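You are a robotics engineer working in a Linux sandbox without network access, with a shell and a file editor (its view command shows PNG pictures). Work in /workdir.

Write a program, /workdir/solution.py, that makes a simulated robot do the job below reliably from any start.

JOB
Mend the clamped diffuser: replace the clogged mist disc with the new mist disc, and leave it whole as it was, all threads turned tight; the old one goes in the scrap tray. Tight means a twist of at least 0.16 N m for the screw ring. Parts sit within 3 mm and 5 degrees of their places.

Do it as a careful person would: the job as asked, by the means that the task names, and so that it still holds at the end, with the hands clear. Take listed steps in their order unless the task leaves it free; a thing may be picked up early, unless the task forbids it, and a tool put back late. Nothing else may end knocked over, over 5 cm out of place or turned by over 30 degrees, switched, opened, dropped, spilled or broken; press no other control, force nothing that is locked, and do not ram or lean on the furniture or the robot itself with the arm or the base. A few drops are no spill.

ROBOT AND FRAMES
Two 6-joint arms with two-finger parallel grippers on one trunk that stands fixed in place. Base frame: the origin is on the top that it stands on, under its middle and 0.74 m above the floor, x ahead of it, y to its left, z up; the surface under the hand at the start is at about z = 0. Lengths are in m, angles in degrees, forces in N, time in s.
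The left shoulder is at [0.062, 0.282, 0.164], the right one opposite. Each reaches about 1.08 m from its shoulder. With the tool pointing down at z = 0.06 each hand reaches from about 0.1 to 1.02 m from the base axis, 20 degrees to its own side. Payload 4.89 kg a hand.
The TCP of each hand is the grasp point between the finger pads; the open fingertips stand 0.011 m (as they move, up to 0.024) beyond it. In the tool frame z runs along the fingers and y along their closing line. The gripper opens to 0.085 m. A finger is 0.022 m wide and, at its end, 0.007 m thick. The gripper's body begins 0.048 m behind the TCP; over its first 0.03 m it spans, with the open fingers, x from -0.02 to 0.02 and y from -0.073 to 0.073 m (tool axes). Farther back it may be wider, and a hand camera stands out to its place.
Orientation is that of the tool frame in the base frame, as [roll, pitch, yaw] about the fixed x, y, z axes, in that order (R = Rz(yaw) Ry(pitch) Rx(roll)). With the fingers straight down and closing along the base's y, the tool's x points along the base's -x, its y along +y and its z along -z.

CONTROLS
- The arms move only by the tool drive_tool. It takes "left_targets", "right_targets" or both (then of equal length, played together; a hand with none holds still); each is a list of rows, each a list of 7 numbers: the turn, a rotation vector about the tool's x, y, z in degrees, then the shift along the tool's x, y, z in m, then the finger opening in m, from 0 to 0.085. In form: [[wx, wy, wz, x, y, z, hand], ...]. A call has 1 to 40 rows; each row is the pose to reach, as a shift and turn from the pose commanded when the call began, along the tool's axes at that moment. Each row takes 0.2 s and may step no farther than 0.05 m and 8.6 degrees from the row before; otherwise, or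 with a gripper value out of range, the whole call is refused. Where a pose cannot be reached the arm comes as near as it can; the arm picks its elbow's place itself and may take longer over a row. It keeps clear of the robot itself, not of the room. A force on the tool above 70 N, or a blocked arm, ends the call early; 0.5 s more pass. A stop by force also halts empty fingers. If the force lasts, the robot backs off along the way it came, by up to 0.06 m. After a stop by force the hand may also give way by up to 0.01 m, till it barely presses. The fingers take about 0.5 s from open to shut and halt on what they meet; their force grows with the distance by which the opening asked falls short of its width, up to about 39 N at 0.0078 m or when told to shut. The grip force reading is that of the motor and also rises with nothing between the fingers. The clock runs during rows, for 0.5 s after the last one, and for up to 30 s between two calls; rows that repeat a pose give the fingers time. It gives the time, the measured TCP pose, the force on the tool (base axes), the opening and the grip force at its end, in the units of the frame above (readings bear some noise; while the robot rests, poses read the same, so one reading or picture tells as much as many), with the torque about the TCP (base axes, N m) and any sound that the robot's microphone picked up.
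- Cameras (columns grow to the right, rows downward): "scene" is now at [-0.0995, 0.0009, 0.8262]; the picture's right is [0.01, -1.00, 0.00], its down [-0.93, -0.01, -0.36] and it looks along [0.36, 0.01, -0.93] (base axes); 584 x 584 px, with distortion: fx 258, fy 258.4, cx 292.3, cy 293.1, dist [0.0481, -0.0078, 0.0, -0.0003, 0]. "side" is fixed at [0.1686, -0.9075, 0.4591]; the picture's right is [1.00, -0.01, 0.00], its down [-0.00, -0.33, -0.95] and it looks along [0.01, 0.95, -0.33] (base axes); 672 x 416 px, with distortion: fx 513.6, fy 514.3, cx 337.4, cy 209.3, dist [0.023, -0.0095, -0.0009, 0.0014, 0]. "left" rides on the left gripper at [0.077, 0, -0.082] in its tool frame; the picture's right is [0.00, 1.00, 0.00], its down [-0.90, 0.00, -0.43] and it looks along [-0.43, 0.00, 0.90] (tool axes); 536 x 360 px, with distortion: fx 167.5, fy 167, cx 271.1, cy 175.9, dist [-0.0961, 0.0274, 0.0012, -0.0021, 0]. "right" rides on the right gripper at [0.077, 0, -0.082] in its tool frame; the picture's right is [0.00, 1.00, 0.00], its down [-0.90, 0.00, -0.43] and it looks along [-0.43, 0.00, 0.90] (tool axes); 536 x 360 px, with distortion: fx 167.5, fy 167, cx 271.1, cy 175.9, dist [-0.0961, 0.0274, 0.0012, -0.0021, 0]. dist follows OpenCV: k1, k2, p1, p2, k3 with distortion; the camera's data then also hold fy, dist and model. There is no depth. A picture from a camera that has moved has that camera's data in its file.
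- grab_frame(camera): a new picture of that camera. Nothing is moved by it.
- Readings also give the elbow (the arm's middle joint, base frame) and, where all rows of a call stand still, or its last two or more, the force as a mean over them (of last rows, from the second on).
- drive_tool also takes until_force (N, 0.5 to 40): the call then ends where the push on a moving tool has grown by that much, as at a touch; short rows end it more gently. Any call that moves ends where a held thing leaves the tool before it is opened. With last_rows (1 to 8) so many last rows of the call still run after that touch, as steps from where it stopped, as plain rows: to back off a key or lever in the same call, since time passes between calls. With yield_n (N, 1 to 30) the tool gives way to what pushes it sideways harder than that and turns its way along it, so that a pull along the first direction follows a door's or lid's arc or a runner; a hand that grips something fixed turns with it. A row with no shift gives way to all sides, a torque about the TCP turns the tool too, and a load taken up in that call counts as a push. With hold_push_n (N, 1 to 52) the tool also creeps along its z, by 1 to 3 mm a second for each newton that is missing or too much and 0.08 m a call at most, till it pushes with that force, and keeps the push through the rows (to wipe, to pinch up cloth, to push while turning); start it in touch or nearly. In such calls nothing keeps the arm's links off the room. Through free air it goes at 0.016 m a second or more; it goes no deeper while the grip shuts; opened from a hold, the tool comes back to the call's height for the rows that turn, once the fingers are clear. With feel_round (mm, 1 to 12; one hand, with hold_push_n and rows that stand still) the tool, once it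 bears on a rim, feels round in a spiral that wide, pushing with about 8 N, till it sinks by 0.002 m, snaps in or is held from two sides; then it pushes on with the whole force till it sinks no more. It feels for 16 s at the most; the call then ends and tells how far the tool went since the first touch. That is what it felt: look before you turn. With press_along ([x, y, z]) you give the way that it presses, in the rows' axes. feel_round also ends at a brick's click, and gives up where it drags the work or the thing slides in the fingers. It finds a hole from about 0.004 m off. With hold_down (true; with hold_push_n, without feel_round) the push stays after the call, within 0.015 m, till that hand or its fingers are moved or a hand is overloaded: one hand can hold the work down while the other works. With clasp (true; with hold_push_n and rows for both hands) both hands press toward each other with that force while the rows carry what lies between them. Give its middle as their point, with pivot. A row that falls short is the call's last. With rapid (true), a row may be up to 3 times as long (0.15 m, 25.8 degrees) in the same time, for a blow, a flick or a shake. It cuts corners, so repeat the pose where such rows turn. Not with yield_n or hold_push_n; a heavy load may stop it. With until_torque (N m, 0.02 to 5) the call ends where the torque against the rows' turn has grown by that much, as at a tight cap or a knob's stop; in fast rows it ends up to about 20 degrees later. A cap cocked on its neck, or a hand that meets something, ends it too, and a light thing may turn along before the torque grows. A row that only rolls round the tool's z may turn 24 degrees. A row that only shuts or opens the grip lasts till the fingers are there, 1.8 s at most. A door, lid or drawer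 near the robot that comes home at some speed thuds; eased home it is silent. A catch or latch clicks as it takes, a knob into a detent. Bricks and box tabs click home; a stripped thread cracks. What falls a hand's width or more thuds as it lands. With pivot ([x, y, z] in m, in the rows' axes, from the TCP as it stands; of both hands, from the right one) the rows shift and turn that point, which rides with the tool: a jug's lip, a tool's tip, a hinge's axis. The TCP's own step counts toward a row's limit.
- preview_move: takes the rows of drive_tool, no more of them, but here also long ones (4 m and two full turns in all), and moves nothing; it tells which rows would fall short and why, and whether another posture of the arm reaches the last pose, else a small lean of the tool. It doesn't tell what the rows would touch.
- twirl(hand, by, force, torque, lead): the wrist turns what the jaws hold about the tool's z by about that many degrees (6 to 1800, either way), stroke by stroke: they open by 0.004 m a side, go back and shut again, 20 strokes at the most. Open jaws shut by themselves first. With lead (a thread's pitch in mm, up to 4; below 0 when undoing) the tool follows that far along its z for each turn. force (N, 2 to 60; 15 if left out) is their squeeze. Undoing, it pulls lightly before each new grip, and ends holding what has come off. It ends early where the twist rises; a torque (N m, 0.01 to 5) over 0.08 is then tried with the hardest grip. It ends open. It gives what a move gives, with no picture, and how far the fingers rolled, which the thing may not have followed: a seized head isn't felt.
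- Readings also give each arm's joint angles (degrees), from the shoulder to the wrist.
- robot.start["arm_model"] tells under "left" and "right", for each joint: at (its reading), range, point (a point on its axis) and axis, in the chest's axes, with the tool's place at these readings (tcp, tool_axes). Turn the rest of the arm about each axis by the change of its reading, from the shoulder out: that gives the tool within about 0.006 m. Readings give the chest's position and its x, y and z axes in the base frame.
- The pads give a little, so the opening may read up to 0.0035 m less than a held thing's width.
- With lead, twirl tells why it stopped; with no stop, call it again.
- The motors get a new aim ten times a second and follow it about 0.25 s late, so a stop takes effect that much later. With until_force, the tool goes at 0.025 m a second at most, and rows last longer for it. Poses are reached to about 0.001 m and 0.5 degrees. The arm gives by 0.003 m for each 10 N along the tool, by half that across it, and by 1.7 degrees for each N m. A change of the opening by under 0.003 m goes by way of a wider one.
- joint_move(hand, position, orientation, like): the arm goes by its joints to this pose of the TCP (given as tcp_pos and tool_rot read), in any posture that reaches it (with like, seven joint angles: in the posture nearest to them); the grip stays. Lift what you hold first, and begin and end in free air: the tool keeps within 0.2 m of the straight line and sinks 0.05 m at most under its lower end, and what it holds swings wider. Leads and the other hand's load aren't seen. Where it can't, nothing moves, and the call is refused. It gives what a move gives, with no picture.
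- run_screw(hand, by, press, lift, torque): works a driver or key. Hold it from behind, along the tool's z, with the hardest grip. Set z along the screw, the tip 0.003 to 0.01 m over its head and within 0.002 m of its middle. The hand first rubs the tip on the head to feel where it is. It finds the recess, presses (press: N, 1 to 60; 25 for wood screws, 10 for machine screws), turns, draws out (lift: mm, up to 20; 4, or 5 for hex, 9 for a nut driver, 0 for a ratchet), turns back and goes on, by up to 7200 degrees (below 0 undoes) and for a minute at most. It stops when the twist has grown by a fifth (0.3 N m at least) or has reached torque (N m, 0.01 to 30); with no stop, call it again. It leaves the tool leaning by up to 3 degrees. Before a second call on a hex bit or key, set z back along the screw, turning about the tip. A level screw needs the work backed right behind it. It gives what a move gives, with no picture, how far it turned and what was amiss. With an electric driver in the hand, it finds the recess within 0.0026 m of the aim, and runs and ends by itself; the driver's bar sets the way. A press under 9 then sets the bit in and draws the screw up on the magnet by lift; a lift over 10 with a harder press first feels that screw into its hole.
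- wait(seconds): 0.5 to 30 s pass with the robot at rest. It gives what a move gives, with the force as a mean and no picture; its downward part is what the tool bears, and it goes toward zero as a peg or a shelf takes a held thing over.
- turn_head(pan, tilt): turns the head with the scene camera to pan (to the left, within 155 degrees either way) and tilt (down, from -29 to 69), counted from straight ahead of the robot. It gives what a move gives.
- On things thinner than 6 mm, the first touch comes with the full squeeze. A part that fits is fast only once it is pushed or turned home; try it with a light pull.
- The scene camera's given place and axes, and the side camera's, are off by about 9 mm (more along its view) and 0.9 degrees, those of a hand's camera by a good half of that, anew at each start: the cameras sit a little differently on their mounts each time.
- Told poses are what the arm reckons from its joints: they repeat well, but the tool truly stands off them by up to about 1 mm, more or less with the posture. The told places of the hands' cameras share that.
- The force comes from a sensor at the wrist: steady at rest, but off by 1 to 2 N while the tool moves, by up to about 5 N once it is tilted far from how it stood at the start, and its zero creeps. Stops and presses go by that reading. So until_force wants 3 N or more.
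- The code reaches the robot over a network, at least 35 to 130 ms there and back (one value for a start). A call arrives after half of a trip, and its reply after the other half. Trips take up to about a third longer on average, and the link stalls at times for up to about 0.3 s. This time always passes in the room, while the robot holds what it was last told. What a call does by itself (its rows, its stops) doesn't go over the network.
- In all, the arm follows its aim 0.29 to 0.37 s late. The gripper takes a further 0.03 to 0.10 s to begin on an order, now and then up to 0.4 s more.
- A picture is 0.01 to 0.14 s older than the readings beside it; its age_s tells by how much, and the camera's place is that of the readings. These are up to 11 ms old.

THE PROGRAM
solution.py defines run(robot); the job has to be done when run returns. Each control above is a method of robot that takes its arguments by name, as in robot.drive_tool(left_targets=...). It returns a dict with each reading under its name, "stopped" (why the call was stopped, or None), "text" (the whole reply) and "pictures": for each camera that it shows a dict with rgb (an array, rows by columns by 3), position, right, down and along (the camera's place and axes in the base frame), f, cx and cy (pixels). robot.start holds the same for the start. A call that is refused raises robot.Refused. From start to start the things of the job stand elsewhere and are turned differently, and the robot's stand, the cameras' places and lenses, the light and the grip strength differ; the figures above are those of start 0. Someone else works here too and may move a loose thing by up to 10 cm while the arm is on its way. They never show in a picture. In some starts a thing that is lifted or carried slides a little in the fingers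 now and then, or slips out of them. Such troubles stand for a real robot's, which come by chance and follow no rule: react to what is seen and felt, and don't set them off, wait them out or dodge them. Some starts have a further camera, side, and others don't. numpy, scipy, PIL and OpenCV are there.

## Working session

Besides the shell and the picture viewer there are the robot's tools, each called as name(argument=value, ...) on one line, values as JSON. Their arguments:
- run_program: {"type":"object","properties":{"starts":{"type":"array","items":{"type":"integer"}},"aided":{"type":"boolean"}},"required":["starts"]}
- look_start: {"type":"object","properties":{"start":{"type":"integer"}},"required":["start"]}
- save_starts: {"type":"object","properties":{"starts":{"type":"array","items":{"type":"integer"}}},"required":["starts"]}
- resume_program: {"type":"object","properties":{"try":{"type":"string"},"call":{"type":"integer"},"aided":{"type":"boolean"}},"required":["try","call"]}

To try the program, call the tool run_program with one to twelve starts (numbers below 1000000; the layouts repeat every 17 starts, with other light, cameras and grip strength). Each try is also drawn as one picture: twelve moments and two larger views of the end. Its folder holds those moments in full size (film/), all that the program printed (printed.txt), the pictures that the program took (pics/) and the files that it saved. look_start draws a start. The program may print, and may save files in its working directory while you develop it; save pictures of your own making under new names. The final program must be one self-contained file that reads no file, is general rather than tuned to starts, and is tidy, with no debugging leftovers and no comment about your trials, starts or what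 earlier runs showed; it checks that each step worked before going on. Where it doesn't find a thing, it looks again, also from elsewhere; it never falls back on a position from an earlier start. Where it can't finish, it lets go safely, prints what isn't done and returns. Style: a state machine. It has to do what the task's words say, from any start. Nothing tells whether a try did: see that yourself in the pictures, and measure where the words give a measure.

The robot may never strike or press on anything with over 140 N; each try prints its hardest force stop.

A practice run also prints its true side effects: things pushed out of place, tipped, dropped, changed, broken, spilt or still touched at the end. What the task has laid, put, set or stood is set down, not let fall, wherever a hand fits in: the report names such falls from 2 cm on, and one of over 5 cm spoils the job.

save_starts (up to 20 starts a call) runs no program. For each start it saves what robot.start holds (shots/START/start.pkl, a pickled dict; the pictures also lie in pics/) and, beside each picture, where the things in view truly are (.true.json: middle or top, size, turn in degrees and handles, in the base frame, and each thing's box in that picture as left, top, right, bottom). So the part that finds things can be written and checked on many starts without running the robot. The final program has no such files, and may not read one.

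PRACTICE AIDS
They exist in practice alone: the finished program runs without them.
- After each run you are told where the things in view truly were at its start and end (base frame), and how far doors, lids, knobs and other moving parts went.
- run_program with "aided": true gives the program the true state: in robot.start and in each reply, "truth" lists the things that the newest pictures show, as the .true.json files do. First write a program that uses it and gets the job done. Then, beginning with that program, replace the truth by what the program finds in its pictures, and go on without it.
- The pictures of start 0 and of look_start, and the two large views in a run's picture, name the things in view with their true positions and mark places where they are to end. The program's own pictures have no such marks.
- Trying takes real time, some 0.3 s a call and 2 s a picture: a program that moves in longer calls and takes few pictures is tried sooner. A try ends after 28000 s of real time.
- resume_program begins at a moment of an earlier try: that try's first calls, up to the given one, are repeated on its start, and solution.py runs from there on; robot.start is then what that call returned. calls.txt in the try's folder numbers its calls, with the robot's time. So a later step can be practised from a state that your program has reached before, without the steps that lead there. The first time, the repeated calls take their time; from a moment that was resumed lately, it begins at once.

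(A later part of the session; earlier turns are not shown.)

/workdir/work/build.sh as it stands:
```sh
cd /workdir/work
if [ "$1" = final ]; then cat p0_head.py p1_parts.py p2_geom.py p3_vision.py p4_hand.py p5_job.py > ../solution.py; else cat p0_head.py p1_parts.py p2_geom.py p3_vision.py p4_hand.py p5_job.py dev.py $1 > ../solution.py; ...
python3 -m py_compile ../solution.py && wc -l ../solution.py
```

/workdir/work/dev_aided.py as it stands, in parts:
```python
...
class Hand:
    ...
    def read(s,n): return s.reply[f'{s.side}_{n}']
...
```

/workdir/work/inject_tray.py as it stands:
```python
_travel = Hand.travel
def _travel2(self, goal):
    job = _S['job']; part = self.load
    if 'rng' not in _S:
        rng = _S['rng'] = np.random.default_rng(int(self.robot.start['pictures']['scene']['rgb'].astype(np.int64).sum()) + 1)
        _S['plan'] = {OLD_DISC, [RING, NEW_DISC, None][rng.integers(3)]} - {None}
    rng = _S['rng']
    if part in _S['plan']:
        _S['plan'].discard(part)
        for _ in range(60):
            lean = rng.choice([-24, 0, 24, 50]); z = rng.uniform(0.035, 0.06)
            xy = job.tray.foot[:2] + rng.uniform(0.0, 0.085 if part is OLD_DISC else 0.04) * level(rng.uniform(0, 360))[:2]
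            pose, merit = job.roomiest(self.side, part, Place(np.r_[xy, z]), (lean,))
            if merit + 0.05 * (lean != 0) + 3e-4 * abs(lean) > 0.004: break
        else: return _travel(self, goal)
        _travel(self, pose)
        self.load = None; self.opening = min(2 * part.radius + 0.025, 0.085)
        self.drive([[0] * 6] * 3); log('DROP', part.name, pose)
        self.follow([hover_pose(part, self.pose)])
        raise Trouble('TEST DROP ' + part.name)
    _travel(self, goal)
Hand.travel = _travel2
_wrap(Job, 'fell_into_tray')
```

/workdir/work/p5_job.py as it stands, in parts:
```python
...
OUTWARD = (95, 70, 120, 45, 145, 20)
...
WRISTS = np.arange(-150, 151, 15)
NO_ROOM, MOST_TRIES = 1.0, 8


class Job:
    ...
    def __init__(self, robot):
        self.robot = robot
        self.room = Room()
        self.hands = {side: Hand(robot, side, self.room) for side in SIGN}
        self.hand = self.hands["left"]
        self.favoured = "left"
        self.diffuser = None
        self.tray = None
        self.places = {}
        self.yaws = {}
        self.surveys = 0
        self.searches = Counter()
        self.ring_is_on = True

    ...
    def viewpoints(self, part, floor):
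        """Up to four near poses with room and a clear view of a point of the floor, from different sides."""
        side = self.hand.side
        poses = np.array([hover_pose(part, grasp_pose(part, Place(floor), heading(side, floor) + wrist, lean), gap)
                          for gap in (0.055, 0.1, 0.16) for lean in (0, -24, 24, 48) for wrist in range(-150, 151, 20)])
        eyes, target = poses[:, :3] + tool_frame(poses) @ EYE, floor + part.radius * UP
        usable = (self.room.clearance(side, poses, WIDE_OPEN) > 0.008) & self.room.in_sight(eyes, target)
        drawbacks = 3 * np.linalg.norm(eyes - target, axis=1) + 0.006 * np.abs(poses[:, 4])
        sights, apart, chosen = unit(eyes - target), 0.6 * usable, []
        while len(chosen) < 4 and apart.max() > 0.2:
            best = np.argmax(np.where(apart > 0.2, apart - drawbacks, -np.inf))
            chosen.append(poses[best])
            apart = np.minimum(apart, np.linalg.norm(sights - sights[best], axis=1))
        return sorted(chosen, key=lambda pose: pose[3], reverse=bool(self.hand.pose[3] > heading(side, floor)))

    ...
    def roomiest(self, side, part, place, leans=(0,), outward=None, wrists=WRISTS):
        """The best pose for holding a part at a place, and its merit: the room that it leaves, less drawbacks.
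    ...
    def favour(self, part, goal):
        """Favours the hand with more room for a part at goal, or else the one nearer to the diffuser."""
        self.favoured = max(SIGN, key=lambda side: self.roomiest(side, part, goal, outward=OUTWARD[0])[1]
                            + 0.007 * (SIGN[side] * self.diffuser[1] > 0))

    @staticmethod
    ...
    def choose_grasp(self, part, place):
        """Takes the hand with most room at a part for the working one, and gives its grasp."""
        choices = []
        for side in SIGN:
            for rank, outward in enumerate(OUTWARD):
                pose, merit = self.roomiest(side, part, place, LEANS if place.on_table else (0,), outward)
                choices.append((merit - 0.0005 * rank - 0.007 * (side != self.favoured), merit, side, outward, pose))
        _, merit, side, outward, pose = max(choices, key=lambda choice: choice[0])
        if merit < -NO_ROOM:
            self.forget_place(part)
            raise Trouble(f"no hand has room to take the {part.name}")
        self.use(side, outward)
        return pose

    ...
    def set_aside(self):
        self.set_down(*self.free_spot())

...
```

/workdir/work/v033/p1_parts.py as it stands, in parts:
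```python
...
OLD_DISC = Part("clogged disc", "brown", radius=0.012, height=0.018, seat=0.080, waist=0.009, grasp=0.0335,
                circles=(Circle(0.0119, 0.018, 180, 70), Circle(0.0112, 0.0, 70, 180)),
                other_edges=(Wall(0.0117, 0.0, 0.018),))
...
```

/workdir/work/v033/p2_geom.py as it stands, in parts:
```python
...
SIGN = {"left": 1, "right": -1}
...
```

run_program(starts=[60,61,62,63,64,65,66,67,68,69,70,72], aided=true)

```text
start 60: the program ran to its end; ended at 1033 s after 383 calls; force stops 0; side effects: none; picture: runs/035_start60/film.png
truly, at the start (base frame, m): mist disc middle [0.219, -0.151, 0.009], turned 22.0 degrees; screw ring middle [0.13, -0.1, 0.09], turned 90.0 degrees; diffuser chimney middle [0.13, -0.1, 0.108], turned 90.0 degrees; scrap tray top [0.08, 0.18, 0.004], turned 86.0 degrees
truly, at the end (base frame, m): mist disc middle [0.131, -0.101, 0.089], turned 73.0 degrees; screw ring middle [0.13, -0.1, 0.09], turned -97.0 degrees; diffuser chimney middle [0.129, -0.1, 0.108], turned -46.0 degrees; clogged mist disc middle [0.078, 0.179, 0.013], turned -165.0 degrees; scrap tray top [0.09, 0.183, 0.004], turned 86.0 degrees
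While unscrewing the ring: TEST DROP screw ring.
While unscrewing the ring: the screw ring did not come free.
While putting the clogged disc in the scrap tray: TEST DROP clogged disc.
The diffuser is mended.

start 61: the program ran to its end; ended at 1265 s after 624 calls; force stops 0; side effects: none; picture: runs/035_start61/film.png
truly, at the start (base frame, m): mist disc middle [0.076, 0.237, 0.009], turned -123.0 degrees; screw ring middle [0.07, 0.1, 0.09], turned -90.0 degrees; diffuser chimney middle [0.07, 0.1, 0.108], turned -90.0 degrees; clogged mist disc middle [0.07, 0.1, 0.089], turned -90.0 degrees; scrap tray top [0.12, -0.18, 0.004], turned -94.0 degrees; leaflet middle [0.409, 0.035, 0.133], turned -90.0 degrees; kitchen roll middle [0.46, 0.41, 0.115], turned -50.0 degrees
truly, at the end (base frame, m): mist disc middle [0.076, 0.237, 0.009], turned -123.0 degrees; screw ring middle [-0.06, 0.159, 0.011], turned -39.0 degrees; diffuser chimney middle [0.221, 0.099, 0.032], turned -68.0 degrees; clogged mist disc middle [0.18, 0.0, 0.009], turned -151.0 degrees; scrap tray top [0.12, -0.18, 0.004], turned -94.0 degrees
While putting the clogged disc in the scrap tray: TEST DROP clogged disc.
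While putting the clogged disc in the scrap tray: the clogged disc could not be brought to its place.
While putting the clogged disc in the scrap tray: the clogged disc slipped out of the fingers.
While putting the clogged disc in the scrap tray: the clogged disc could not be brought to its place.
Not done: putting the clogged disc in the scrap tray; putting in the new disc; setting the ring on its thread; tightening the ring

start 62: the program ran to its end; ended at 571 s after 188 calls; force stops 0; side effects: none; picture: runs/035_start62/film.png
truly, at the start (base frame, m): mist disc middle [0.207, 0.1, 0.009], turned -37.0 degrees; screw ring middle [0.12, 0.15, 0.09], turned -90.0 degrees; diffuser chimney middle [0.12, 0.15, 0.108], turned -90.0 degrees; clogged mist disc middle [0.12, 0.15, 0.089], turned -90.0 degrees; scrap tray top [0.17, -0.13, 0.004], turned -94.0 degrees; kitchen roll middle [0.51, 0.46, 0.115], turned -50.0 degrees; leaflet middle [0.422, 0.102, 0.133], turned -106.0 degrees
truly, at the end (base frame, m): mist disc middle [0.12, 0.15, 0.089], turned -162.0 degrees; screw ring middle [0.12, 0.15, 0.09], turned 28.0 degrees; diffuser chimney middle [0.12, 0.15, 0.108], turned -90.0 degrees; clogged mist disc middle [0.145, -0.086, 0.013], turned -120.0 degrees; scrap tray top [0.17, -0.13, 0.004], turned -94.0 degrees; kitchen roll middle [0.51, 0.46, 0.115], turned -50.0 degrees; bean tin middle [0.1, -0.97, 0.025], turned -82.0 degrees
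While putting the clogged disc in the scrap tray: TEST DROP clogged disc.
While putting in the new disc: TEST DROP new disc.
The diffuser is mended.

start 63: the program ran to its end; ended at 857 s after 280 calls; force stops 0; side effects: none; picture: runs/035_start63/film.png
truly, at the start (base frame, m): mist disc middle [0.171, 0.174, 0.009], turned 77.0 degrees; diffuser chimney middle [0.07, 0.1, 0.108], turned -90.0 degrees; scrap tray top [0.12, -0.18, 0.004], turned -94.0 degrees; leaflet middle [0.369, -0.016, 0.133], turned -85.0 degrees; kitchen roll middle [0.46, 0.41, 0.115], turned -50.0 degrees
truly, at the end (base frame, m): mist disc middle [0.07, 0.099, 0.089], turned 20.0 degrees; screw ring middle [0.07, 0.1, 0.09], turned -58.0 degrees; diffuser chimney middle [0.071, 0.1, 0.108], turned -90.0 degrees; clogged mist disc middle [0.153, -0.184, 0.016], turned 131.0 degrees; scrap tray top [0.12, -0.179, 0.004], turned -94.0 degrees; kitchen roll middle [0.46, 0.41, 0.115], turned -50.0 degrees; bean tin middle [0.05, -1.02, 0.025], turned -82.0 degrees
While unscrewing the ring: TEST DROP screw ring.
While putting the clogged disc in the scrap tray: TEST DROP clogged disc.
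The diffuser is mended.

start 64: the program ran to its end; ended at 733 s after 245 calls; force stops 0; side effects: none; picture: runs/035_start64/film.png
truly, at the start (base frame, m): mist disc middle [0.063, 0.273, 0.009], turned -20.0 degrees; screw ring middle [0.12, 0.05, 0.09], turned -90.0 degrees; diffuser chimney middle [0.12, 0.05, 0.108], turned -90.0 degrees; scrap tray top [0.17, -0.23, 0.004], turned -94.0 degrees; kitchen roll middle [0.51, 0.36, 0.115], turned -50.0 degrees; leaflet middle [0.393, -0.024, 0.133], turned -84.0 degrees
truly, at the end (base frame, m): mist disc middle [0.12, 0.05, 0.089], turned -40.0 degrees; screw ring middle [0.12, 0.05, 0.09], turned -104.0 degrees; diffuser chimney middle [0.121, 0.05, 0.108], turned -90.0 degrees; clogged mist disc middle [0.156, -0.19, 0.016], turned -62.0 degrees; scrap tray top [0.169, -0.231, 0.004], turned -94.0 degrees; kitchen roll middle [0.51, 0.36, 0.115], turned -50.0 degrees; bean tin middle [0.1, -1.07, 0.025], turned -82.0 degrees
While putting the clogged disc in the scrap tray: TEST DROP clogged disc.
While putting in the new disc: TEST DROP new disc.
The diffuser is mended.

start 65: the program ran to its end; ended at 1227 s after 437 calls; force stops 0; side effects: scrap tray was pushed out of place; picture: runs/035_start65/film.png
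truly, at the start (base frame, m): mist disc middle [0.154, 0.218, 0.009], turned -180.0 degrees; diffuser chimney middle [0.12, 0.05, 0.108], turned -90.0 degrees; scrap tray top [0.17, -0.23, 0.004], turned -94.0 degrees; kitchen roll middle [0.51, 0.36, 0.115], turned -50.0 degrees; leaflet middle [0.394, 0.027, 0.133], turned -91.0 degrees
truly, at the end (base frame, m): mist disc middle [-0.01, 0.147, 0.013], turned -146.0 degrees; screw ring middle [0.2, -0.08, 0.011], turned -119.0 degrees; diffuser chimney middle [0.219, 0.159, 0.032], turned -108.0 degrees; clogged mist disc middle [-0.056, 0.186, 0.013], turned -156.0 degrees; scrap tray top [-0.056, 0.187, 0.004], turned -76.0 degrees; kitchen roll middle [0.51, 0.36, 0.115], turned -50.0 degrees; bean tin middle [0.1, -1.07, 0.025], turned -82.0 degrees
While putting the clogged disc in the scrap tray: TEST DROP clogged disc.
While putting in the new disc: TEST DROP new disc.
While putting in the new disc: the fingers did not get round the new disc.
While putting in the new disc: the left arm found no way through.
While putting in the new disc: the fingers missed the new disc.
Not done: putting in the new disc; setting the ring on its thread; tightening the ring; putting back the chimney.

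start 66: the program ran to its end; ended at 691 s after 244 calls; force stops 0; side effects: none; picture: runs/035_start66/film.png
truly, at the start (base frame, m): mist disc middle [0.01, 0.231, 0.009], turned -70.0 degrees; screw ring middle [0.12, 0.05, 0.09], turned -90.0 degrees; diffuser chimney middle [0.12, 0.05, 0.108], turned -90.0 degrees; scrap tray top [0.17, -0.23, 0.004], turned -94.0 degrees; kitchen roll middle [0.51, 0.36, 0.115], turned -50.0 degrees; leaflet middle [0.427, -0.046, 0.133], turned -106.0 degrees
truly, at the end (base frame, m): mist disc middle [0.12, 0.049, 0.089], turned 82.0 degrees; screw ring middle [0.12, 0.05, 0.09], turned -115.0 degrees; diffuser chimney middle [0.121, 0.049, 0.108], turned -90.0 degrees; clogged mist disc middle [0.168, -0.225, 0.013], turned -51.0 degrees; scrap tray top [0.17, -0.23, 0.004], turned -94.0 degrees; kitchen roll middle [0.51, 0.36, 0.115], turned -50.0 degrees; bean tin middle [0.1, -1.07, 0.025], turned -82.0 degrees
While putting the clogged disc in the scrap tray: TEST DROP clogged disc.
The diffuser is mended.

start 67: the program ran to its end; ended at 706 s after 246 calls; force stops 0; side effects: none; picture: runs/035_start67/film.png
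truly, at the start (base frame, m): mist disc middle [0.243, 0.233, 0.009], turned -71.0 degrees; diffuser chimney middle [0.12, 0.05, 0.108], turned -90.0 degrees; scrap tray top [0.17, -0.23, 0.004], turned -94.0 degrees; leaflet middle [0.466, -0.058, 0.133], turned -89.0 degrees; kitchen roll middle [0.51, 0.36, 0.115], turned -50.0 degrees
truly, at the end (base frame, m): mist disc middle [0.12, 0.05, 0.089], turned -34.0 degrees; screw ring middle [0.12, 0.05, 0.09], turned -110.0 degrees; diffuser chimney middle [0.121, 0.049, 0.108], turned -90.0 degrees; clogged mist disc middle [0.19, -0.284, 0.016], turned -35.0 degrees; scrap tray top [0.181, -0.236, 0.004], turned -91.0 degrees; kitchen roll middle [0.51, 0.36, 0.115], turned -50.0 degrees; bean tin middle [0.1, -1.07, 0.025], turned -82.0 degrees
While putting the clogged disc in the scrap tray: TEST DROP clogged disc.
While putting in the new disc: TEST DROP new disc.
The diffuser is mended.

start 68: the program ran to its end; ended at 772 s after 277 calls; force stops 0; side effects: none; picture: runs/035_start68/film.png
truly, at the start (base frame, m): mist disc middle [0.049, 0.184, 0.009], turned -109.0 degrees; diffuser chimney middle [0.12, 0.05, 0.108], turned -90.0 degrees; clogged mist disc middle [0.12, 0.05, 0.089], turned -90.0 degrees; scrap tray top [0.17, -0.23, 0.004], turned -94.0 degrees; kitchen roll middle [0.51, 0.36, 0.115], turned -50.0 degrees; leaflet middle [0.377, -0.037, 0.133], turned -88.0 degrees
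truly, at the end (base frame, m): mist disc middle [0.121, 0.05, 0.089], turned 88.0 degrees; screw ring middle [0.12, 0.05, 0.09], turned -130.0 degrees; diffuser chimney middle [0.12, 0.05, 0.108], turned -99.0 degrees; clogged mist disc middle [0.177, -0.182, 0.016], turned -107.0 degrees; scrap tray top [0.162, -0.227, 0.004], turned -112.0 degrees; kitchen roll middle [0.51, 0.36, 0.115], turned -50.0 degrees; bean tin middle [0.1, -1.07, 0.025], turned -82.0 degrees
While putting the clogged disc in the scrap tray: TEST DROP clogged disc.
While putting in the new disc: TEST DROP new disc.
While putting in the new disc: the new disc slipped out of the fingers.
While putting in the new disc: the fingers did not get round the new disc.
The diffuser is mended.

start 69: the program ran to its end; ended at 604 s after 206 calls; force stops 0; side effects: none; picture: runs/035_start69/film.png
truly, at the start (base frame, m): mist disc middle [0.211, 0.233, 0.009], turned 60.0 degrees; screw ring middle [0.12, 0.05, 0.09], turned -90.0 degrees; diffuser chimney middle [0.12, 0.05, 0.108], turned -90.0 degrees; clogged mist disc middle [0.12, 0.05, 0.089], turned -90.0 degrees; scrap tray top [0.17, -0.23, 0.004], turned -94.0 degrees; kitchen roll middle [0.51, 0.36, 0.115], turned -50.0 degrees; leaflet middle [0.428, 0.007, 0.133], turned -105.0 degrees
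truly, at the end (base frame, m): mist disc middle [0.12, 0.05, 0.089], turned 45.0 degrees; screw ring middle [0.12, 0.05, 0.09], turned -107.0 degrees; diffuser chimney middle [0.121, 0.05, 0.108], turned -91.0 degrees; clogged mist disc middle [0.188, -0.273, 0.013], turned -140.0 degrees; scrap tray top [0.17, -0.23, 0.004], turned -94.0 degrees; kitchen roll middle [0.51, 0.36, 0.115], turned -50.0 degrees; bean tin middle [0.1, -1.07, 0.025], turned -82.0 degrees
While putting the clogged disc in the scrap tray: TEST DROP clogged disc.
The diffuser is mended.

start 70: the program ran to its end; ended at 1368 s after 487 calls; force stops 0; side effects: mist ring on the floor; picture: runs/035_start70/film.png
truly, at the start (base frame, m): mist disc middle [0.03, 0.195, 0.009], turned -145.0 degrees; screw ring middle [0.12, 0.15, 0.09], turned -90.0 degrees; diffuser chimney middle [0.12, 0.15, 0.108], turned -90.0 degrees; clogged mist disc middle [0.12, 0.15, 0.089], turned -90.0 degrees; scrap tray top [0.17, -0.13, 0.004], turned -94.0 degrees; kitchen roll middle [0.51, 0.46, 0.115], turned -50.0 degrees; leaflet middle [0.402, 0.09, 0.133], turned -101.0 degrees; scrap tray middle [0.17, -0.13, 0.013], turned -94.0 degrees
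truly, at the end (base frame, m): mist disc middle [0.12, 0.15, 0.089], turned 176.0 degrees; diffuser chimney middle [0.2, 0.021, 0.032], turned -138.0 degrees; clogged mist disc middle [0.139, -0.108, 0.016], turned 166.0 degrees; scrap tray top [0.17, -0.13, 0.004], turned -94.0 degrees; kitchen roll middle [0.51, 0.46, 0.115], turned -50.0 degrees; bean tin middle [0.1, -0.97, 0.025], turned -82.0 degrees
While putting the clogged disc in the scrap tray: TEST DROP clogged disc.
While setting the ring on its thread: the screw ring slipped out of the fingers.
While setting the ring on its thread: the right arm found no way through.
While setting the ring on its thread: the screw ring is lost.
Not done: setting the ring on its thread; tightening the ring; putting back the chimney.

start 72: the program ran to its end; ended at 600 s after 197 calls; force stops 0; side effects: none; picture: runs/035_start72/film.png
truly, at the start (base frame, m): mist disc middle [0.264, -0.387, 0.009], turned 28.0 degrees; screw ring middle [0.08, -0.15, 0.09], turned 90.0 degrees; diffuser chimney middle [0.08, -0.15, 0.108], turned 90.0 degrees; scrap tray top [0.03, 0.13, 0.004], turned 86.0 degrees
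truly, at the end (base frame, m): mist disc middle [0.079, -0.15, 0.089], turned 35.0 degrees; screw ring middle [0.08, -0.15, 0.09], turned -170.0 degrees; diffuser chimney middle [0.081, -0.15, 0.108], turned 90.0 degrees; clogged mist disc middle [0.024, 0.136, 0.013], turned 152.0 degrees; scrap tray top [0.03, 0.13, 0.004], turned 86.0 degrees
While putting the clogged disc in the scrap tray: TEST DROP clogged disc.
The diffuser is mended.
```

```bash
cd /workdir/runs; awk '/DROP clogged disc \[/{f=1} f' 035_start61/log.txt | grep -v " stop \|locate" | cut -c1-190 | head -34
```

```text
  261 DROP clogged disc [   0.0574   -0.1434    0.0727 -135.0079   50.    ]
  262 scrap_old_disc () TROUBLE TEST DROP clogged disc
  262 PRINT While putting the clogged disc in the scrap tray: TEST DROP clogged disc.
  270       truth 17 clogged mist disc ([0.047, -0.096, 0.009], 180)
  283 fell_into_tray  () -> False cpu0.2
  300    sightings 22 [[0.05, -0.1, 0.0]]
  342    calib [0.071  0.1003 0.    ] q0.76 [ 0.4 -6.9 11.8 -1.  -6.2 -0.9]
  342 choose_grasp  (clogged disc, P[ 0.05 -0.1   0.  ] t0 yNone) -> [  0.05    -0.1      0.0335 142.0471   0.    ] cpu5.4
  352 examine  (clogged disc, [ 0.05 -0.1   0.  ]) -> P[ 0.0491 -0.0948  0.    ] t0 yNone cpu5.8
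  352 search  (clogged disc) -> P[ 0.0491 -0.0948  0.    ] t0 yNone cpu6.3
  352 choose_grasp  (clogged disc, P[ 0.0491 -0.0948  0.    ] t0 yNone) -> [  0.0491  -0.0948   0.0335 127.5921   0.    ] cpu0.6
  362 lift  (clogged disc, P[ 0.0489 -0.0954  0.    ] t0 yNone) -> None cpu0.0
  362 free_spot  () -> (P[0.18 0.   0.  ] t0 yNone, [  0.1801  -0.0001   0.0335 128.001   -0.3   ]) cpu1.3
  375 choose_grasp  (clogged disc, P[0.18 0.   0.  ] t0 yNone) -> [  0.18    -0.       0.0335 128.001    0.    ] cpu0.6
  377       truth 30 clogged mist disc ([0.18, 0.001, 0.009], 180)
  385 lift  (clogged disc, P[0.1811 0.0015 0.    ] t0 yNone) -> None cpu0.0
  385 free_spot  () -> (P[0.18 0.   0.  ] t0 yNone, [  0.1799   0.0001   0.0335 128.001    0.3   ]) cpu1.7
  396 choose_grasp  (clogged disc, P[0.18 0.   0.  ] t0 yNone) -> [  0.18    -0.       0.0335 128.       0.    ] cpu0.6
  398       truth 32 clogged mist disc ([0.179, 0.001, 0.009], 180)
  405 lift  (clogged disc, P[0.1809 0.0017 0.    ] t0 yNone) -> None cpu0.0
  405 free_spot  () -> (P[0.18 0.   0.  ] t0 yNone, [  0.18    -0.       0.0335 128.      -0.1   ]) cpu2.2
  417 choose_grasp  (clogged disc, P[0.18 0.   0.  ] t0 yNone) -> [  0.18    -0.       0.0335 127.8995   0.    ] cpu0.6
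  419       truth 34 clogged mist disc ([0.18, 0.001, 0.009], 180)
  427 lift  (clogged disc, P[0.1813 0.0015 0.    ] t0 yNone) -> None cpu0.0
  427 free_spot  () -> (P[0.18 0.   0.  ] t0 yNone, [  0.1799   0.0001   0.0335 127.8995   0.4   ]) cpu2.0
  438 choose_grasp  (clogged disc, P[0.18 0.   0.  ] t0 yNone) -> [  0.18    -0.       0.0335 127.8993   0.    ] cpu0.6
  448 lift  (clogged disc, P[0.1814 0.0009 0.    ] t0 yNone) -> None cpu0.0
  448 free_spot  () -> (P[0.18 0.   0.  ] t0 yNone, [  0.18    -0.       0.0335 127.8993  -0.1   ]) cpu1.7
  459 choose_grasp  (clogged disc, P[0.18 0.   0.  ] t0 yNone) -> [  0.18    -0.       0.0335 127.9007   0.    ] cpu0.5
  461       truth 38 clogged mist disc ([0.179, 0.0, 0.009], 180)
  469 lift  (clogged disc, P[0.1812 0.0002 0.    ] t0 yNone) -> None cpu0.0
  469 free_spot  () -> (P[0.18 0.   0.  ] t0 yNone, [  0.18    -0.       0.0335 127.9007   0.    ]) cpu1.8
  480 scrap_old_disc () TROUBLE the clogged disc could not be brought to its place
  480 PRINT While putting the clogged disc in the scrap tray: the clogged disc could not be brought to its place.
```

```bash
cd /workdir/runs; awk '/insert_new_disc  /{f=1} f' 035_start70/log.txt | grep -v "locate" | cut -c1-190 | head -32; echo; awk '/DROP new disc \[/{f=1} f' 035_start65/log.txt | grep -v "locate" | cut -c1-190 | head -30
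```

```text
  364 insert_new_disc  () -> set_on_ring cpu6.5
  378 choose_grasp  (screw ring, P[-0.02  0.14  0.  ] t0 yNone) -> [ -0.02     0.14     0.0285 -78.2972   0.    ] cpu0.6
  399 lift  (screw ring, P[-0.0198  0.1399  0.    ] t0 yNone) -> None cpu0.0
  404    stop left [0.0717, 0.1388, 0.1702] [0.9, -0.1, -0.4] 0.0384 stopped in row 22 (left hand): the held thing left the tool  
  404 set_on_ring () TROUBLE the screw ring slipped out of the fingers
  404 PRINT While setting the ring on its thread: the screw ring slipped out of the fingers.
  412       truth 33 screw ring ([-1.53, -1.557, -0.717], 90)
  416       truth 34 screw ring ([-1.531, -2.004, -0.717], 90)
  425       truth 35 screw ring ([-1.531, -2.013, -0.717], 90)
  425    sightings 35 [[0.12, 0.15, 0.08], [-0.1, 0.08, 0.0], [-0.1, 0.03, 0.0], [0.28, 0.03, 0.0]]
  425 choose_grasp  (screw ring, P[0.1201 0.1502 0.08  ] t0 yNone) -> [  0.1201   0.1502   0.1085 106.2993   0.    ] cpu0.1
  444    recognise 4 (P[0.12   0.1506 0.0762] t0 yNone, 0.4653)
  444 examine  (screw ring, [0.1201 0.1502 0.08  ]) -> None cpu7.7
  444 choose_grasp  (screw ring, P[-0.1   0.08  0.  ] t0 yNone) -> [ -0.1009   0.0841   0.0285 -78.2972 -24.    ] cpu0.6
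  470    recognise 4 (P[-0.1105  0.0618  0.0137] t89 y-179, 0.1774)
  470 examine  (screw ring, [-0.1   0.08  0.  ]) -> None cpu7.0
  470 choose_grasp  (screw ring, P[0.28 0.03 0.  ] t0 yNone) -> [  0.2777   0.0301   0.0289  -3.2972 -12.    ] cpu0.4
  506    recognise 4 (P[0.3074 0.0605 0.0168] t86 y-10, 0.1961)
  506 examine  (screw ring, [0.28 0.03 0.  ]) -> None cpu10.5
  531    sightings 53 [[0.12, 0.15, 0.08], [0.12, 0.15, 0.08], [0.09, 0.09, 0.0], [-0.1, 0.15, 0.0]]
  531 choose_grasp  (screw ring, P[0.09 0.09 0.  ] t0 yNone) -> [   0.09      0.09      0.0285 -108.2972    0.    ] cpu0.6
  558    recognise 4 (P[0.0953 0.1006 0.0102] t90 y81, 0.1957)
  558 examine  (screw ring, [0.09 0.09 0.  ]) -> None cpu8.4
  558 choose_grasp  (screw ring, P[-0.1   0.15  0.  ] t0 yNone) -> [ -0.1      0.15     0.0285 -78.2972   0.    ] cpu0.5
  591    recognise 4 (P[-0.1032  0.1635  0.0133] t108 y0, 0.1729)
  591 examine  (screw ring, [-0.1   0.15  0.  ]) -> None cpu7.2
  591 choose_grasp  (screw ring, P[0.45 0.43 0.  ] t0 yNone) -> [  0.4455   0.426    0.0264  41.7028 -40.    ] cpu0.4
  645    recognise 3 (P[0.4772 0.4308 0.0114] t89 y49, 0.2435)
  645 examine  (screw ring, [0.45 0.43 0.  ]) -> None cpu17.2
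  711    sightings 75 [[0.12, 0.15, 0.08], [0.12, 0.15, 0.08], [0.21, 0.05, 0.0], [-0.09, 0.09, 0.0]]
  711 choose_grasp  (screw ring, P[0.21 0.05 0.  ] t0 yNone) -> [   0.21      0.05      0.0285 -108.2972    0.    ] cpu0.6
  741    recognise 4 (P[0.1941 0.0232 0.0141] t135 y142, 0.2286)

  552 DROP new disc [ 0.1718 -0.2249  0.0896 99.6    24.    ]
  553 insert_new_disc () TROUBLE TEST DROP new disc
  553 PRINT While putting in the new disc: TEST DROP new disc.
  556    sightings 40 []
  560       truth 41 mist disc ([0.188, -0.277, 0.013], 0)
  560       truth 41 clogged mist disc ([0.171, -0.231, 0.013], 180)
  573    sightings 43 [[0.19, -0.28, 0.0]]
  587 choose_grasp  (new disc, P[ 0.19 -0.28  0.  ] t0 yNone) -> [  0.19    -0.28     0.0335 -65.4      0.    ] cpu0.7
  602 examine  (new disc, [ 0.19 -0.28  0.  ]) -> P[ 0.1888 -0.2786  0.    ] t0 yNone cpu1.1
  602 search  (new disc) -> P[ 0.1888 -0.2786  0.    ] t0 yNone cpu1.6
  602 choose_grasp  (new disc, P[ 0.1888 -0.2786  0.    ] t0 yNone) -> [  0.1888  -0.2786   0.0335 -65.4      0.    ] cpu0.6
  608    stop left [0.1891, -0.2798, 0.0472] [0.0, 0.7, 1.9] 0.042 stopped in row 6 (left hand): touch  
  610 choose_grasp  (new disc, P[ 0.1889 -0.279   0.    ] t0 yNone) -> [   0.1889   -0.279     0.0335 -215.4       0.    ] cpu0.5
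  615       truth 46 scrap tray ([0.17, -0.231, 0.013], 0)
  619    stop left [0.1862, -0.2771, 0.0466] [0.3, 0.4, 3.1] 0.042 stopped in row 7 (left hand): touch  
  634 choose_grasp  (new disc, P[ 0.1865 -0.2761  0.    ] t0 yNone) -> [ 0.1865 -0.2761  0.0335 84.6     0.    ] cpu0.7
  643       truth 47 mist disc ([0.188, -0.278, 0.013], 0)
  643       truth 47 clogged mist disc ([0.171, -0.232, 0.013], 180)
  643       truth 47 scrap tray ([0.17, -0.232, 0.013], 0)
  647    stop left [0.1885, -0.2763, 0.0466] [-0.9, 0.9, 3.4] 0.0425 stopped in row 7 (left hand): touch  
  661 choose_grasp  (new disc, P[ 0.1881 -0.2762  0.    ] t0 yNone) -> [  0.1881  -0.2762   0.0335 -20.4      0.    ] cpu0.7
  671       truth 48 mist disc ([0.187, -0.278, 0.013], 0)
  671       truth 48 clogged mist disc ([0.17, -0.233, 0.013], 180)
  671       truth 48 scrap tray ([0.169, -0.232, 0.013], 0)
  674    stop left [0.189, -0.281, 0.0452] [0.6, 0.7, 0.4] 0.042 stopped in row 7 (left hand): touch  
  702 choose_grasp  (new disc, P[ 0.1892 -0.2794  0.    ] t0 yNone) -> [   0.1892   -0.2794    0.0335 -110.4       0.    ] cpu4.8
  711       truth 49 mist disc ([0.189, -0.274, 0.013], 0)
  711       truth 49 clogged mist disc ([0.172, -0.228, 0.013], 180)
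  711       truth 49 scrap tray ([0.171, -0.228, 0.013], 0)
  715    stop left [0.1893, -0.2763, 0.0461] [-0.2, 0.5, 2.6] 0.0425 stopped in row 7 (left hand): touch  
```

```bash
cd /workdir/work; python3 - <<'E'
s=open('p5_job.py').read()
s=s.replace('''        self.favoured = "left"
''','''        self.favoured, self.bias = "left", SLIGHT_BIAS
''')
s=s.replace('''NO_ROOM, MOST_TRIES = 1.0, 8
''','''NO_ROOM, SLIGHT_BIAS, HANDOVER_BIAS = 1.0, 0.007, 0.04
MOST_TRIES = 8
''')
s=s.replace('''        self.favoured = max(SIGN, key=lambda side: self.roomiest(side, part, goal, outward=OUTWARD[0])[1]
                            + 0.007 * (SIGN[side] * self.diffuser[1] > 0))
''','''        self.bias = SLIGHT_BIAS
        self.favoured = max(SIGN, key=lambda side: self.roomiest(side, part, goal, outward=OUTWARD[0])[1]
                            + self.bias * (SIGN[side] * self.diffuser[1] > 0))
''')
s=s.replace('''                choices.append((merit - 0.0005 * rank - 0.007 * (side != self.favoured), merit, side, outward, pose))
''','''                drawback = 0.0005 * rank + self.bias * (side != self.favoured)
                choices.append((merit - drawback, merit, side, outward, pose))
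''')
s=s.replace('''            side = self.hand.side
            if abs(self.hand.skew) < 3 and (side == self.favoured or self.roomiest(side, part, goal)[1] > 0.002):
                return
            self.set_aside()
''','''            if abs(self.hand.skew) < 3:
                if self.hand.side == self.favoured or self.roomiest(self.hand.side, part, goal)[1] > 0.002:
                    return
                self.bias += HANDOVER_BIAS
            self.set_aside()
''')
open('p5_job.py','w').write(s)
E
diff v033/p5_job.py p5_job.py | grep -c '^[<>]'; awk 'length>120' p?_*.py
cat > inject_mix.py <<'E'
E
cp inject_tray.py inject_mix.py; python3 - <<'E'
s=open('/workdir/work/inject_mix.py').read()
s=s.replace("rng.uniform(0.0, 0.085 if part is OLD_DISC else 0.04)","rng.uniform(0.0, 0.085)")
open('/workdir/work/inject_mix.py','w').write(s)
E
sh build.sh inject_mix.py
```

```text
32
1551 ../solution.py
```

run_program(starts=[61,78,71,73,74,75,76,80,79,87,88,95], aided=true)

```text
start 61: the program ran to its end; ended at 649 s after 224 calls; force stops 0; side effects: none; picture: runs/036_start61/film.png
truly, at the start (base frame, m): mist disc middle [0.076, 0.237, 0.009], turned -123.0 degrees; screw ring middle [0.07, 0.1, 0.09], turned -90.0 degrees; diffuser chimney middle [0.07, 0.1, 0.108], turned -90.0 degrees; clogged mist disc middle [0.07, 0.1, 0.089], turned -90.0 degrees; scrap tray top [0.12, -0.18, 0.004], turned -94.0 degrees; leaflet middle [0.409, 0.035, 0.133], turned -90.0 degrees; kitchen roll middle [0.46, 0.41, 0.115], turned -50.0 degrees
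truly, at the end (base frame, m): mist disc middle [0.07, 0.1, 0.089], turned -97.0 degrees; screw ring middle [0.07, 0.1, 0.09], turned -151.0 degrees; diffuser chimney middle [0.069, 0.1, 0.108], turned -91.0 degrees; clogged mist disc middle [0.149, -0.162, 0.013], turned 36.0 degrees; scrap tray top [0.12, -0.18, 0.004], turned -94.0 degrees; kitchen roll middle [0.46, 0.41, 0.115], turned -50.0 degrees; bean tin middle [0.05, -1.02, 0.025], turned -82.0 degrees
While unscrewing the ring: the screw ring slipped out of the fingers.
While putting the clogged disc in the scrap tray: TEST DROP clogged disc.
While setting the ring on its thread: the screw ring slipped out of the fingers.
The diffuser is mended.

start 78: the program ran to its end; ended at 810 s after 286 calls; force stops 0; side effects: none; picture: runs/036_start78/film.png
truly, at the start (base frame, m): mist disc middle [0.076, 0.237, 0.009], turned -123.0 degrees; screw ring middle [0.07, 0.1, 0.09], turned -90.0 degrees; diffuser chimney middle [0.07, 0.1, 0.108], turned -90.0 degrees; clogged mist disc middle [0.07, 0.1, 0.089], turned -90.0 degrees; scrap tray top [0.12, -0.18, 0.004], turned -94.0 degrees; leaflet middle [0.409, 0.035, 0.133], turned -90.0 degrees; kitchen roll middle [0.46, 0.41, 0.115], turned -50.0 degrees
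truly, at the end (base frame, m): mist disc middle [0.069, 0.1, 0.089], turned -58.0 degrees; screw ring middle [0.07, 0.1, 0.09], turned 37.0 degrees; diffuser chimney middle [0.071, 0.1, 0.108], turned -90.0 degrees; clogged mist disc middle [0.131, -0.152, 0.013], turned 102.0 degrees; scrap tray top [0.111, -0.182, 0.004], turned -94.0 degrees; kitchen roll middle [0.46, 0.41, 0.115], turned -50.0 degrees; bean tin middle [0.05, -1.02, 0.025], turned -82.0 degrees
While putting the clogged disc in the scrap tray: TEST DROP clogged disc.
While putting in the new disc: TEST DROP new disc.
The diffuser is mended.

start 71: the program ran to its end; ended at 531 s after 178 calls; force stops 0; side effects: none; picture: runs/036_start71/film.png
truly, at the start (base frame, m): mist disc middle [0.063, 0.298, 0.009], turned -77.0 degrees; screw ring middle [0.07, 0.1, 0.09], turned -90.0 degrees; diffuser chimney middle [0.07, 0.1, 0.108], turned -90.0 degrees; clogged mist disc middle [0.07, 0.1, 0.089], turned -90.0 degrees; scrap tray top [0.12, -0.18, 0.004], turned -94.0 degrees; kitchen roll middle [0.46, 0.41, 0.115], turned -50.0 degrees; leaflet middle [0.339, 0.022, 0.133], turned -105.0 degrees
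truly, at the end (base frame, m): mist disc middle [0.07, 0.1, 0.089], turned -99.0 degrees; screw ring middle [0.07, 0.1, 0.09], turned 42.0 degrees; diffuser chimney middle [0.07, 0.1, 0.108], turned -90.0 degrees; clogged mist disc middle [0.09, -0.226, 0.013], turned -106.0 degrees; scrap tray top [0.12, -0.18, 0.004], turned -94.0 degrees; kitchen roll middle [0.46, 0.41, 0.115], turned -50.0 degrees; bean tin middle [0.05, -1.02, 0.025], turned -82.0 degrees
While putting the clogged disc in the scrap tray: TEST DROP clogged disc.
The diffuser is mended.

start 73: the program ran to its end; ended at 777 s after 270 calls; force stops 0; side effects: none; picture: runs/036_start73/film.png
truly, at the start (base frame, m): mist disc middle [0.133, 0.311, 0.009], turned -174.0 degrees; diffuser chimney middle [0.07, 0.15, 0.108], turned -90.0 degrees; scrap tray top [0.12, -0.13, 0.004], turned -94.0 degrees; kitchen roll middle [0.46, 0.46, 0.115], turned -50.0 degrees
truly, at the end (base frame, m): mist disc middle [0.07, 0.15, 0.089], turned -53.0 degrees; screw ring middle [0.07, 0.15, 0.09], turned 29.0 degrees; diffuser chimney middle [0.07, 0.15, 0.108], turned -87.0 degrees; clogged mist disc middle [0.125, -0.148, 0.013], turned 53.0 degrees; scrap tray top [0.12, -0.13, 0.004], turned -94.0 degrees; kitchen roll middle [0.46, 0.46, 0.115], turned -50.0 degrees; bean tin middle [0.05, -0.97, 0.025], turned -82.0 degrees
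While putting the clogged disc in the scrap tray: TEST DROP clogged disc.
While putting in the new disc: the new disc slipped out of the fingers.
The diffuser is mended.

start 74: the program ran to its end; ended at 712 s after 253 calls; force stops 0; side effects: none; picture: runs/036_start74/film.png
truly, at the start (base frame, m): mist disc middle [0.221, 0.249, 0.009], turned -121.0 degrees; diffuser chimney middle [0.12, 0.05, 0.108], turned -90.0 degrees; clogged mist disc middle [0.12, 0.05, 0.089], turned -90.0 degrees; scrap tray top [0.17, -0.23, 0.004], turned -94.0 degrees; leaflet middle [0.387, -0.033, 0.133], turned -80.0 degrees; kitchen roll middle [0.51, 0.36, 0.115], turned -50.0 degrees
truly, at the end (base frame, m): mist disc middle [0.12, 0.049, 0.089], turned -168.0 degrees; screw ring middle [0.12, 0.05, 0.09], turned -114.0 degrees; diffuser chimney middle [0.12, 0.05, 0.108], turned -90.0 degrees; clogged mist disc middle [0.139, -0.222, 0.016], turned -37.0 degrees; scrap tray top [0.17, -0.23, 0.004], turned -94.0 degrees; kitchen roll middle [0.51, 0.36, 0.115], turned -50.0 degrees; bean tin middle [0.1, -1.07, 0.025], turned -82.0 degrees
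While unscrewing the ring: TEST DROP screw ring.
While putting the clogged disc in the scrap tray: TEST DROP clogged disc.
The diffuser is mended.

start 75: the program ran to its end; ended at 619 s after 214 calls; force stops 0; side effects: none; picture: runs/036_start75/film.png
truly, at the start (base frame, m): mist disc middle [0.181, 0.289, 0.009], turned 125.0 degrees; screw ring middle [0.12, 0.15, 0.09], turned -90.0 degrees; diffuser chimney middle [0.12, 0.15, 0.108], turned -90.0 degrees; scrap tray top [0.17, -0.13, 0.004], turned -94.0 degrees; kitchen roll middle [0.51, 0.46, 0.115], turned -50.0 degrees; leaflet middle [0.385, 0.023, 0.133], turned -94.0 degrees
truly, at the end (base frame, m): mist disc middle [0.121, 0.15, 0.089], turned 95.0 degrees; screw ring middle [0.12, 0.15, 0.09], turned 28.0 degrees; diffuser chimney middle [0.12, 0.148, 0.108], turned -90.0 degrees; clogged mist disc middle [0.167, -0.128, 0.013], turned 142.0 degrees; scrap tray top [0.17, -0.13, 0.004], turned -94.0 degrees; kitchen roll middle [0.51, 0.46, 0.115], turned -50.0 degrees; bean tin middle [0.1, -0.97, 0.025], turned -82.0 degrees
While putting the clogged disc in the scrap tray: TEST DROP clogged disc.
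The diffuser is mended.

start 76: the program ran to its end; ended at 838 s after 316 calls; force stops 0; side effects: none; picture: runs/036_start76/film.png
truly, at the start (base frame, m): mist disc middle [0.108, 0.187, 0.009], turned 56.0 degrees; screw ring middle [0.12, 0.05, 0.09], turned -90.0 degrees; diffuser chimney middle [0.12, 0.05, 0.108], turned -90.0 degrees; clogged mist disc middle [0.12, 0.05, 0.089], turned -90.0 degrees; scrap tray top [0.17, -0.23, 0.004], turned -94.0 degrees; kitchen roll middle [0.51, 0.36, 0.115], turned -50.0 degrees; leaflet middle [0.413, 0.041, 0.133], turned -85.0 degrees
truly, at the end (base frame, m): mist disc middle [0.12, 0.05, 0.089], turned -163.0 degrees; screw ring middle [0.12, 0.05, 0.09], turned -103.0 degrees; diffuser chimney middle [0.12, 0.05, 0.108], turned -96.0 degrees; clogged mist disc middle [0.169, -0.229, 0.013], turned -174.0 degrees; scrap tray top [0.168, -0.238, 0.004], turned -94.0 degrees; kitchen roll middle [0.51, 0.36, 0.115], turned -50.0 degrees; bean tin middle [0.1, -1.07, 0.025], turned -82.0 degrees
While putting the clogged disc in the scrap tray: TEST DROP clogged disc.
While putting in the new disc: TEST DROP new disc.
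While putting back the chimney: the chimney slipped out of the fingers.
The diffuser is mended.

start 80: the program ran to its end; ended at 896 s after 313 calls; force stops 0; side effects: none; picture: runs/036_start80/film.png
truly, at the start (base frame, m): mist disc middle [0.171, 0.174, 0.009], turned 77.0 degrees; screw ring middle [0.07, 0.1, 0.09], turned -90.0 degrees; diffuser chimney middle [0.07, 0.1, 0.108], turned -90.0 degrees; clogged mist disc middle [0.07, 0.1, 0.089], turned -90.0 degrees; scrap tray top [0.12, -0.18, 0.004], turned -94.0 degrees; leaflet middle [0.369, -0.015, 0.133], turned -84.0 degrees; kitchen roll middle [0.46, 0.41, 0.115], turned -50.0 degrees
truly, at the end (base frame, m): mist disc middle [0.071, 0.1, 0.089], turned 18.0 degrees; screw ring middle [0.07, 0.1, 0.09], turned 128.0 degrees; diffuser chimney middle [0.07, 0.099, 0.108], turned -90.0 degrees; clogged mist disc middle [0.096, -0.154, 0.016], turned 151.0 degrees; scrap tray top [0.12, -0.18, 0.004], turned -94.0 degrees; kitchen roll middle [0.46, 0.41, 0.115], turned -50.0 degrees; bean tin middle [0.05, -1.02, 0.025], turned -82.0 degrees
While unscrewing the ring: TEST DROP screw ring.
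While unscrewing the ring: the screw ring slipped out of the fingers.
While putting the clogged disc in the scrap tray: TEST DROP clogged disc.
The diffuser is mended.

start 79: the program ran to its end; ended at 496 s after 164 calls; force stops 0; side effects: none; picture: runs/036_start79/film.png
truly, at the start (base frame, m): mist disc middle [0.207, 0.1, 0.009], turned -37.0 degrees; screw ring middle [0.12, 0.15, 0.09], turned -90.0 degrees; diffuser chimney middle [0.12, 0.15, 0.108], turned -90.0 degrees; clogged mist disc middle [0.12, 0.15, 0.089], turned -90.0 degrees; scrap tray top [0.17, -0.13, 0.004], turned -94.0 degrees; leaflet middle [0.422, 0.102, 0.133], turned -106.0 degrees; kitchen roll middle [0.51, 0.46, 0.115], turned -50.0 degrees; scrap tray middle [0.17, -0.13, 0.013], turned -94.0 degrees
truly, at the end (base frame, m): mist disc middle [0.12, 0.15, 0.089], turned -59.0 degrees; screw ring middle [0.12, 0.15, 0.09], turned 27.0 degrees; diffuser chimney middle [0.12, 0.15, 0.108], turned -91.0 degrees; clogged mist disc middle [0.137, -0.147, 0.016], turned 166.0 degrees; scrap tray top [0.17, -0.13, 0.004], turned -94.0 degrees; kitchen roll middle [0.51, 0.46, 0.115], turned -50.0 degrees; bean tin middle [0.1, -0.97, 0.025], turned -82.0 degrees
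While putting the clogged disc in the scrap tray: TEST DROP clogged disc.
The diffuser is mended.

start 87: the program ran to its end; ended at 643 s after 229 calls; force stops 0; side effects: none; picture: runs/036_start87/film.png
truly, at the start (base frame, m): mist disc middle [0.03, 0.195, 0.009], turned -145.0 degrees; screw ring middle [0.12, 0.15, 0.09], turned -90.0 degrees; diffuser chimney middle [0.12, 0.15, 0.108], turned -90.0 degrees; scrap tray top [0.17, -0.13, 0.004], turned -94.0 degrees; leaflet middle [0.402, 0.09, 0.133], turned -101.0 degrees; kitchen roll middle [0.51, 0.46, 0.115], turned -50.0 degrees; scrap tray middle [0.17, -0.13, 0.013], turned -94.0 degrees
truly, at the end (base frame, m): mist disc middle [0.12, 0.151, 0.089], turned 161.0 degrees; screw ring middle [0.12, 0.15, 0.09], turned 142.0 degrees; diffuser chimney middle [0.12, 0.15, 0.108], turned -90.0 degrees; clogged mist disc middle [0.168, -0.108, 0.016], turned -136.0 degrees; scrap tray top [0.17, -0.132, 0.004], turned -94.0 degrees; kitchen roll middle [0.51, 0.46, 0.115], turned -50.0 degrees; bean tin middle [0.1, -0.97, 0.025], turned -82.0 degrees
While unscrewing the ring: TEST DROP screw ring.
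While putting the clogged disc in the scrap tray: TEST DROP clogged disc.
The diffuser is mended.

start 88: the program ran to its end; ended at 524 s after 178 calls; force stops 0; side effects: none; picture: runs/036_start88/film.png
truly, at the start (base frame, m): mist disc middle [0.063, 0.298, 0.009], turned -77.0 degrees; diffuser chimney middle [0.07, 0.1, 0.108], turned -90.0 degrees; clogged mist disc middle [0.07, 0.1, 0.089], turned -90.0 degrees; scrap tray top [0.12, -0.18, 0.004], turned -94.0 degrees; kitchen roll middle [0.46, 0.41, 0.115], turned -50.0 degrees; leaflet middle [0.339, 0.022, 0.133], turned -105.0 degrees
truly, at the end (base frame, m): mist disc middle [0.07, 0.1, 0.089], turned -128.0 degrees; screw ring middle [0.07, 0.1, 0.09], turned 36.0 degrees; diffuser chimney middle [0.07, 0.099, 0.108], turned -90.0 degrees; clogged mist disc middle [0.084, -0.207, 0.016], turned -115.0 degrees; scrap tray top [0.12, -0.18, 0.004], turned -94.0 degrees; kitchen roll middle [0.46, 0.41, 0.115], turned -50.0 degrees; bean tin middle [0.05, -1.02, 0.025], turned -82.0 degrees
While putting the clogged disc in the scrap tray: TEST DROP clogged disc.
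The diffuser is mended.

start 95: the program ran to its end; ended at 905 s after 344 calls; force stops 0; side effects: none; picture: runs/036_start95/film.png
truly, at the start (base frame, m): mist disc middle [0.076, 0.237, 0.009], turned -123.0 degrees; screw ring middle [0.07, 0.1, 0.09], turned -90.0 degrees; diffuser chimney middle [0.07, 0.1, 0.108], turned -90.0 degrees; clogged mist disc middle [0.07, 0.1, 0.089], turned -90.0 degrees; scrap tray top [0.12, -0.18, 0.004], turned -94.0 degrees; kitchen roll middle [0.46, 0.41, 0.115], turned -50.0 degrees; leaflet middle [0.409, 0.035, 0.133], turned -90.0 degrees
truly, at the end (base frame, m): mist disc middle [0.07, 0.1, 0.089], turned -96.0 degrees; screw ring middle [0.07, 0.1, 0.09], turned -151.0 degrees; diffuser chimney middle [0.07, 0.1, 0.108], turned -94.0 degrees; clogged mist disc middle [0.119, -0.186, 0.013], turned -109.0 degrees; scrap tray top [0.129, -0.167, 0.004], turned -92.0 degrees; kitchen roll middle [0.46, 0.41, 0.115], turned -50.0 degrees; bean tin middle [0.05, -1.02, 0.025], turned -82.0 degrees
While unscrewing the ring: TEST DROP screw ring.
While putting the clogged disc in the scrap tray: TEST DROP clogged disc.
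The diffuser is mended.
```

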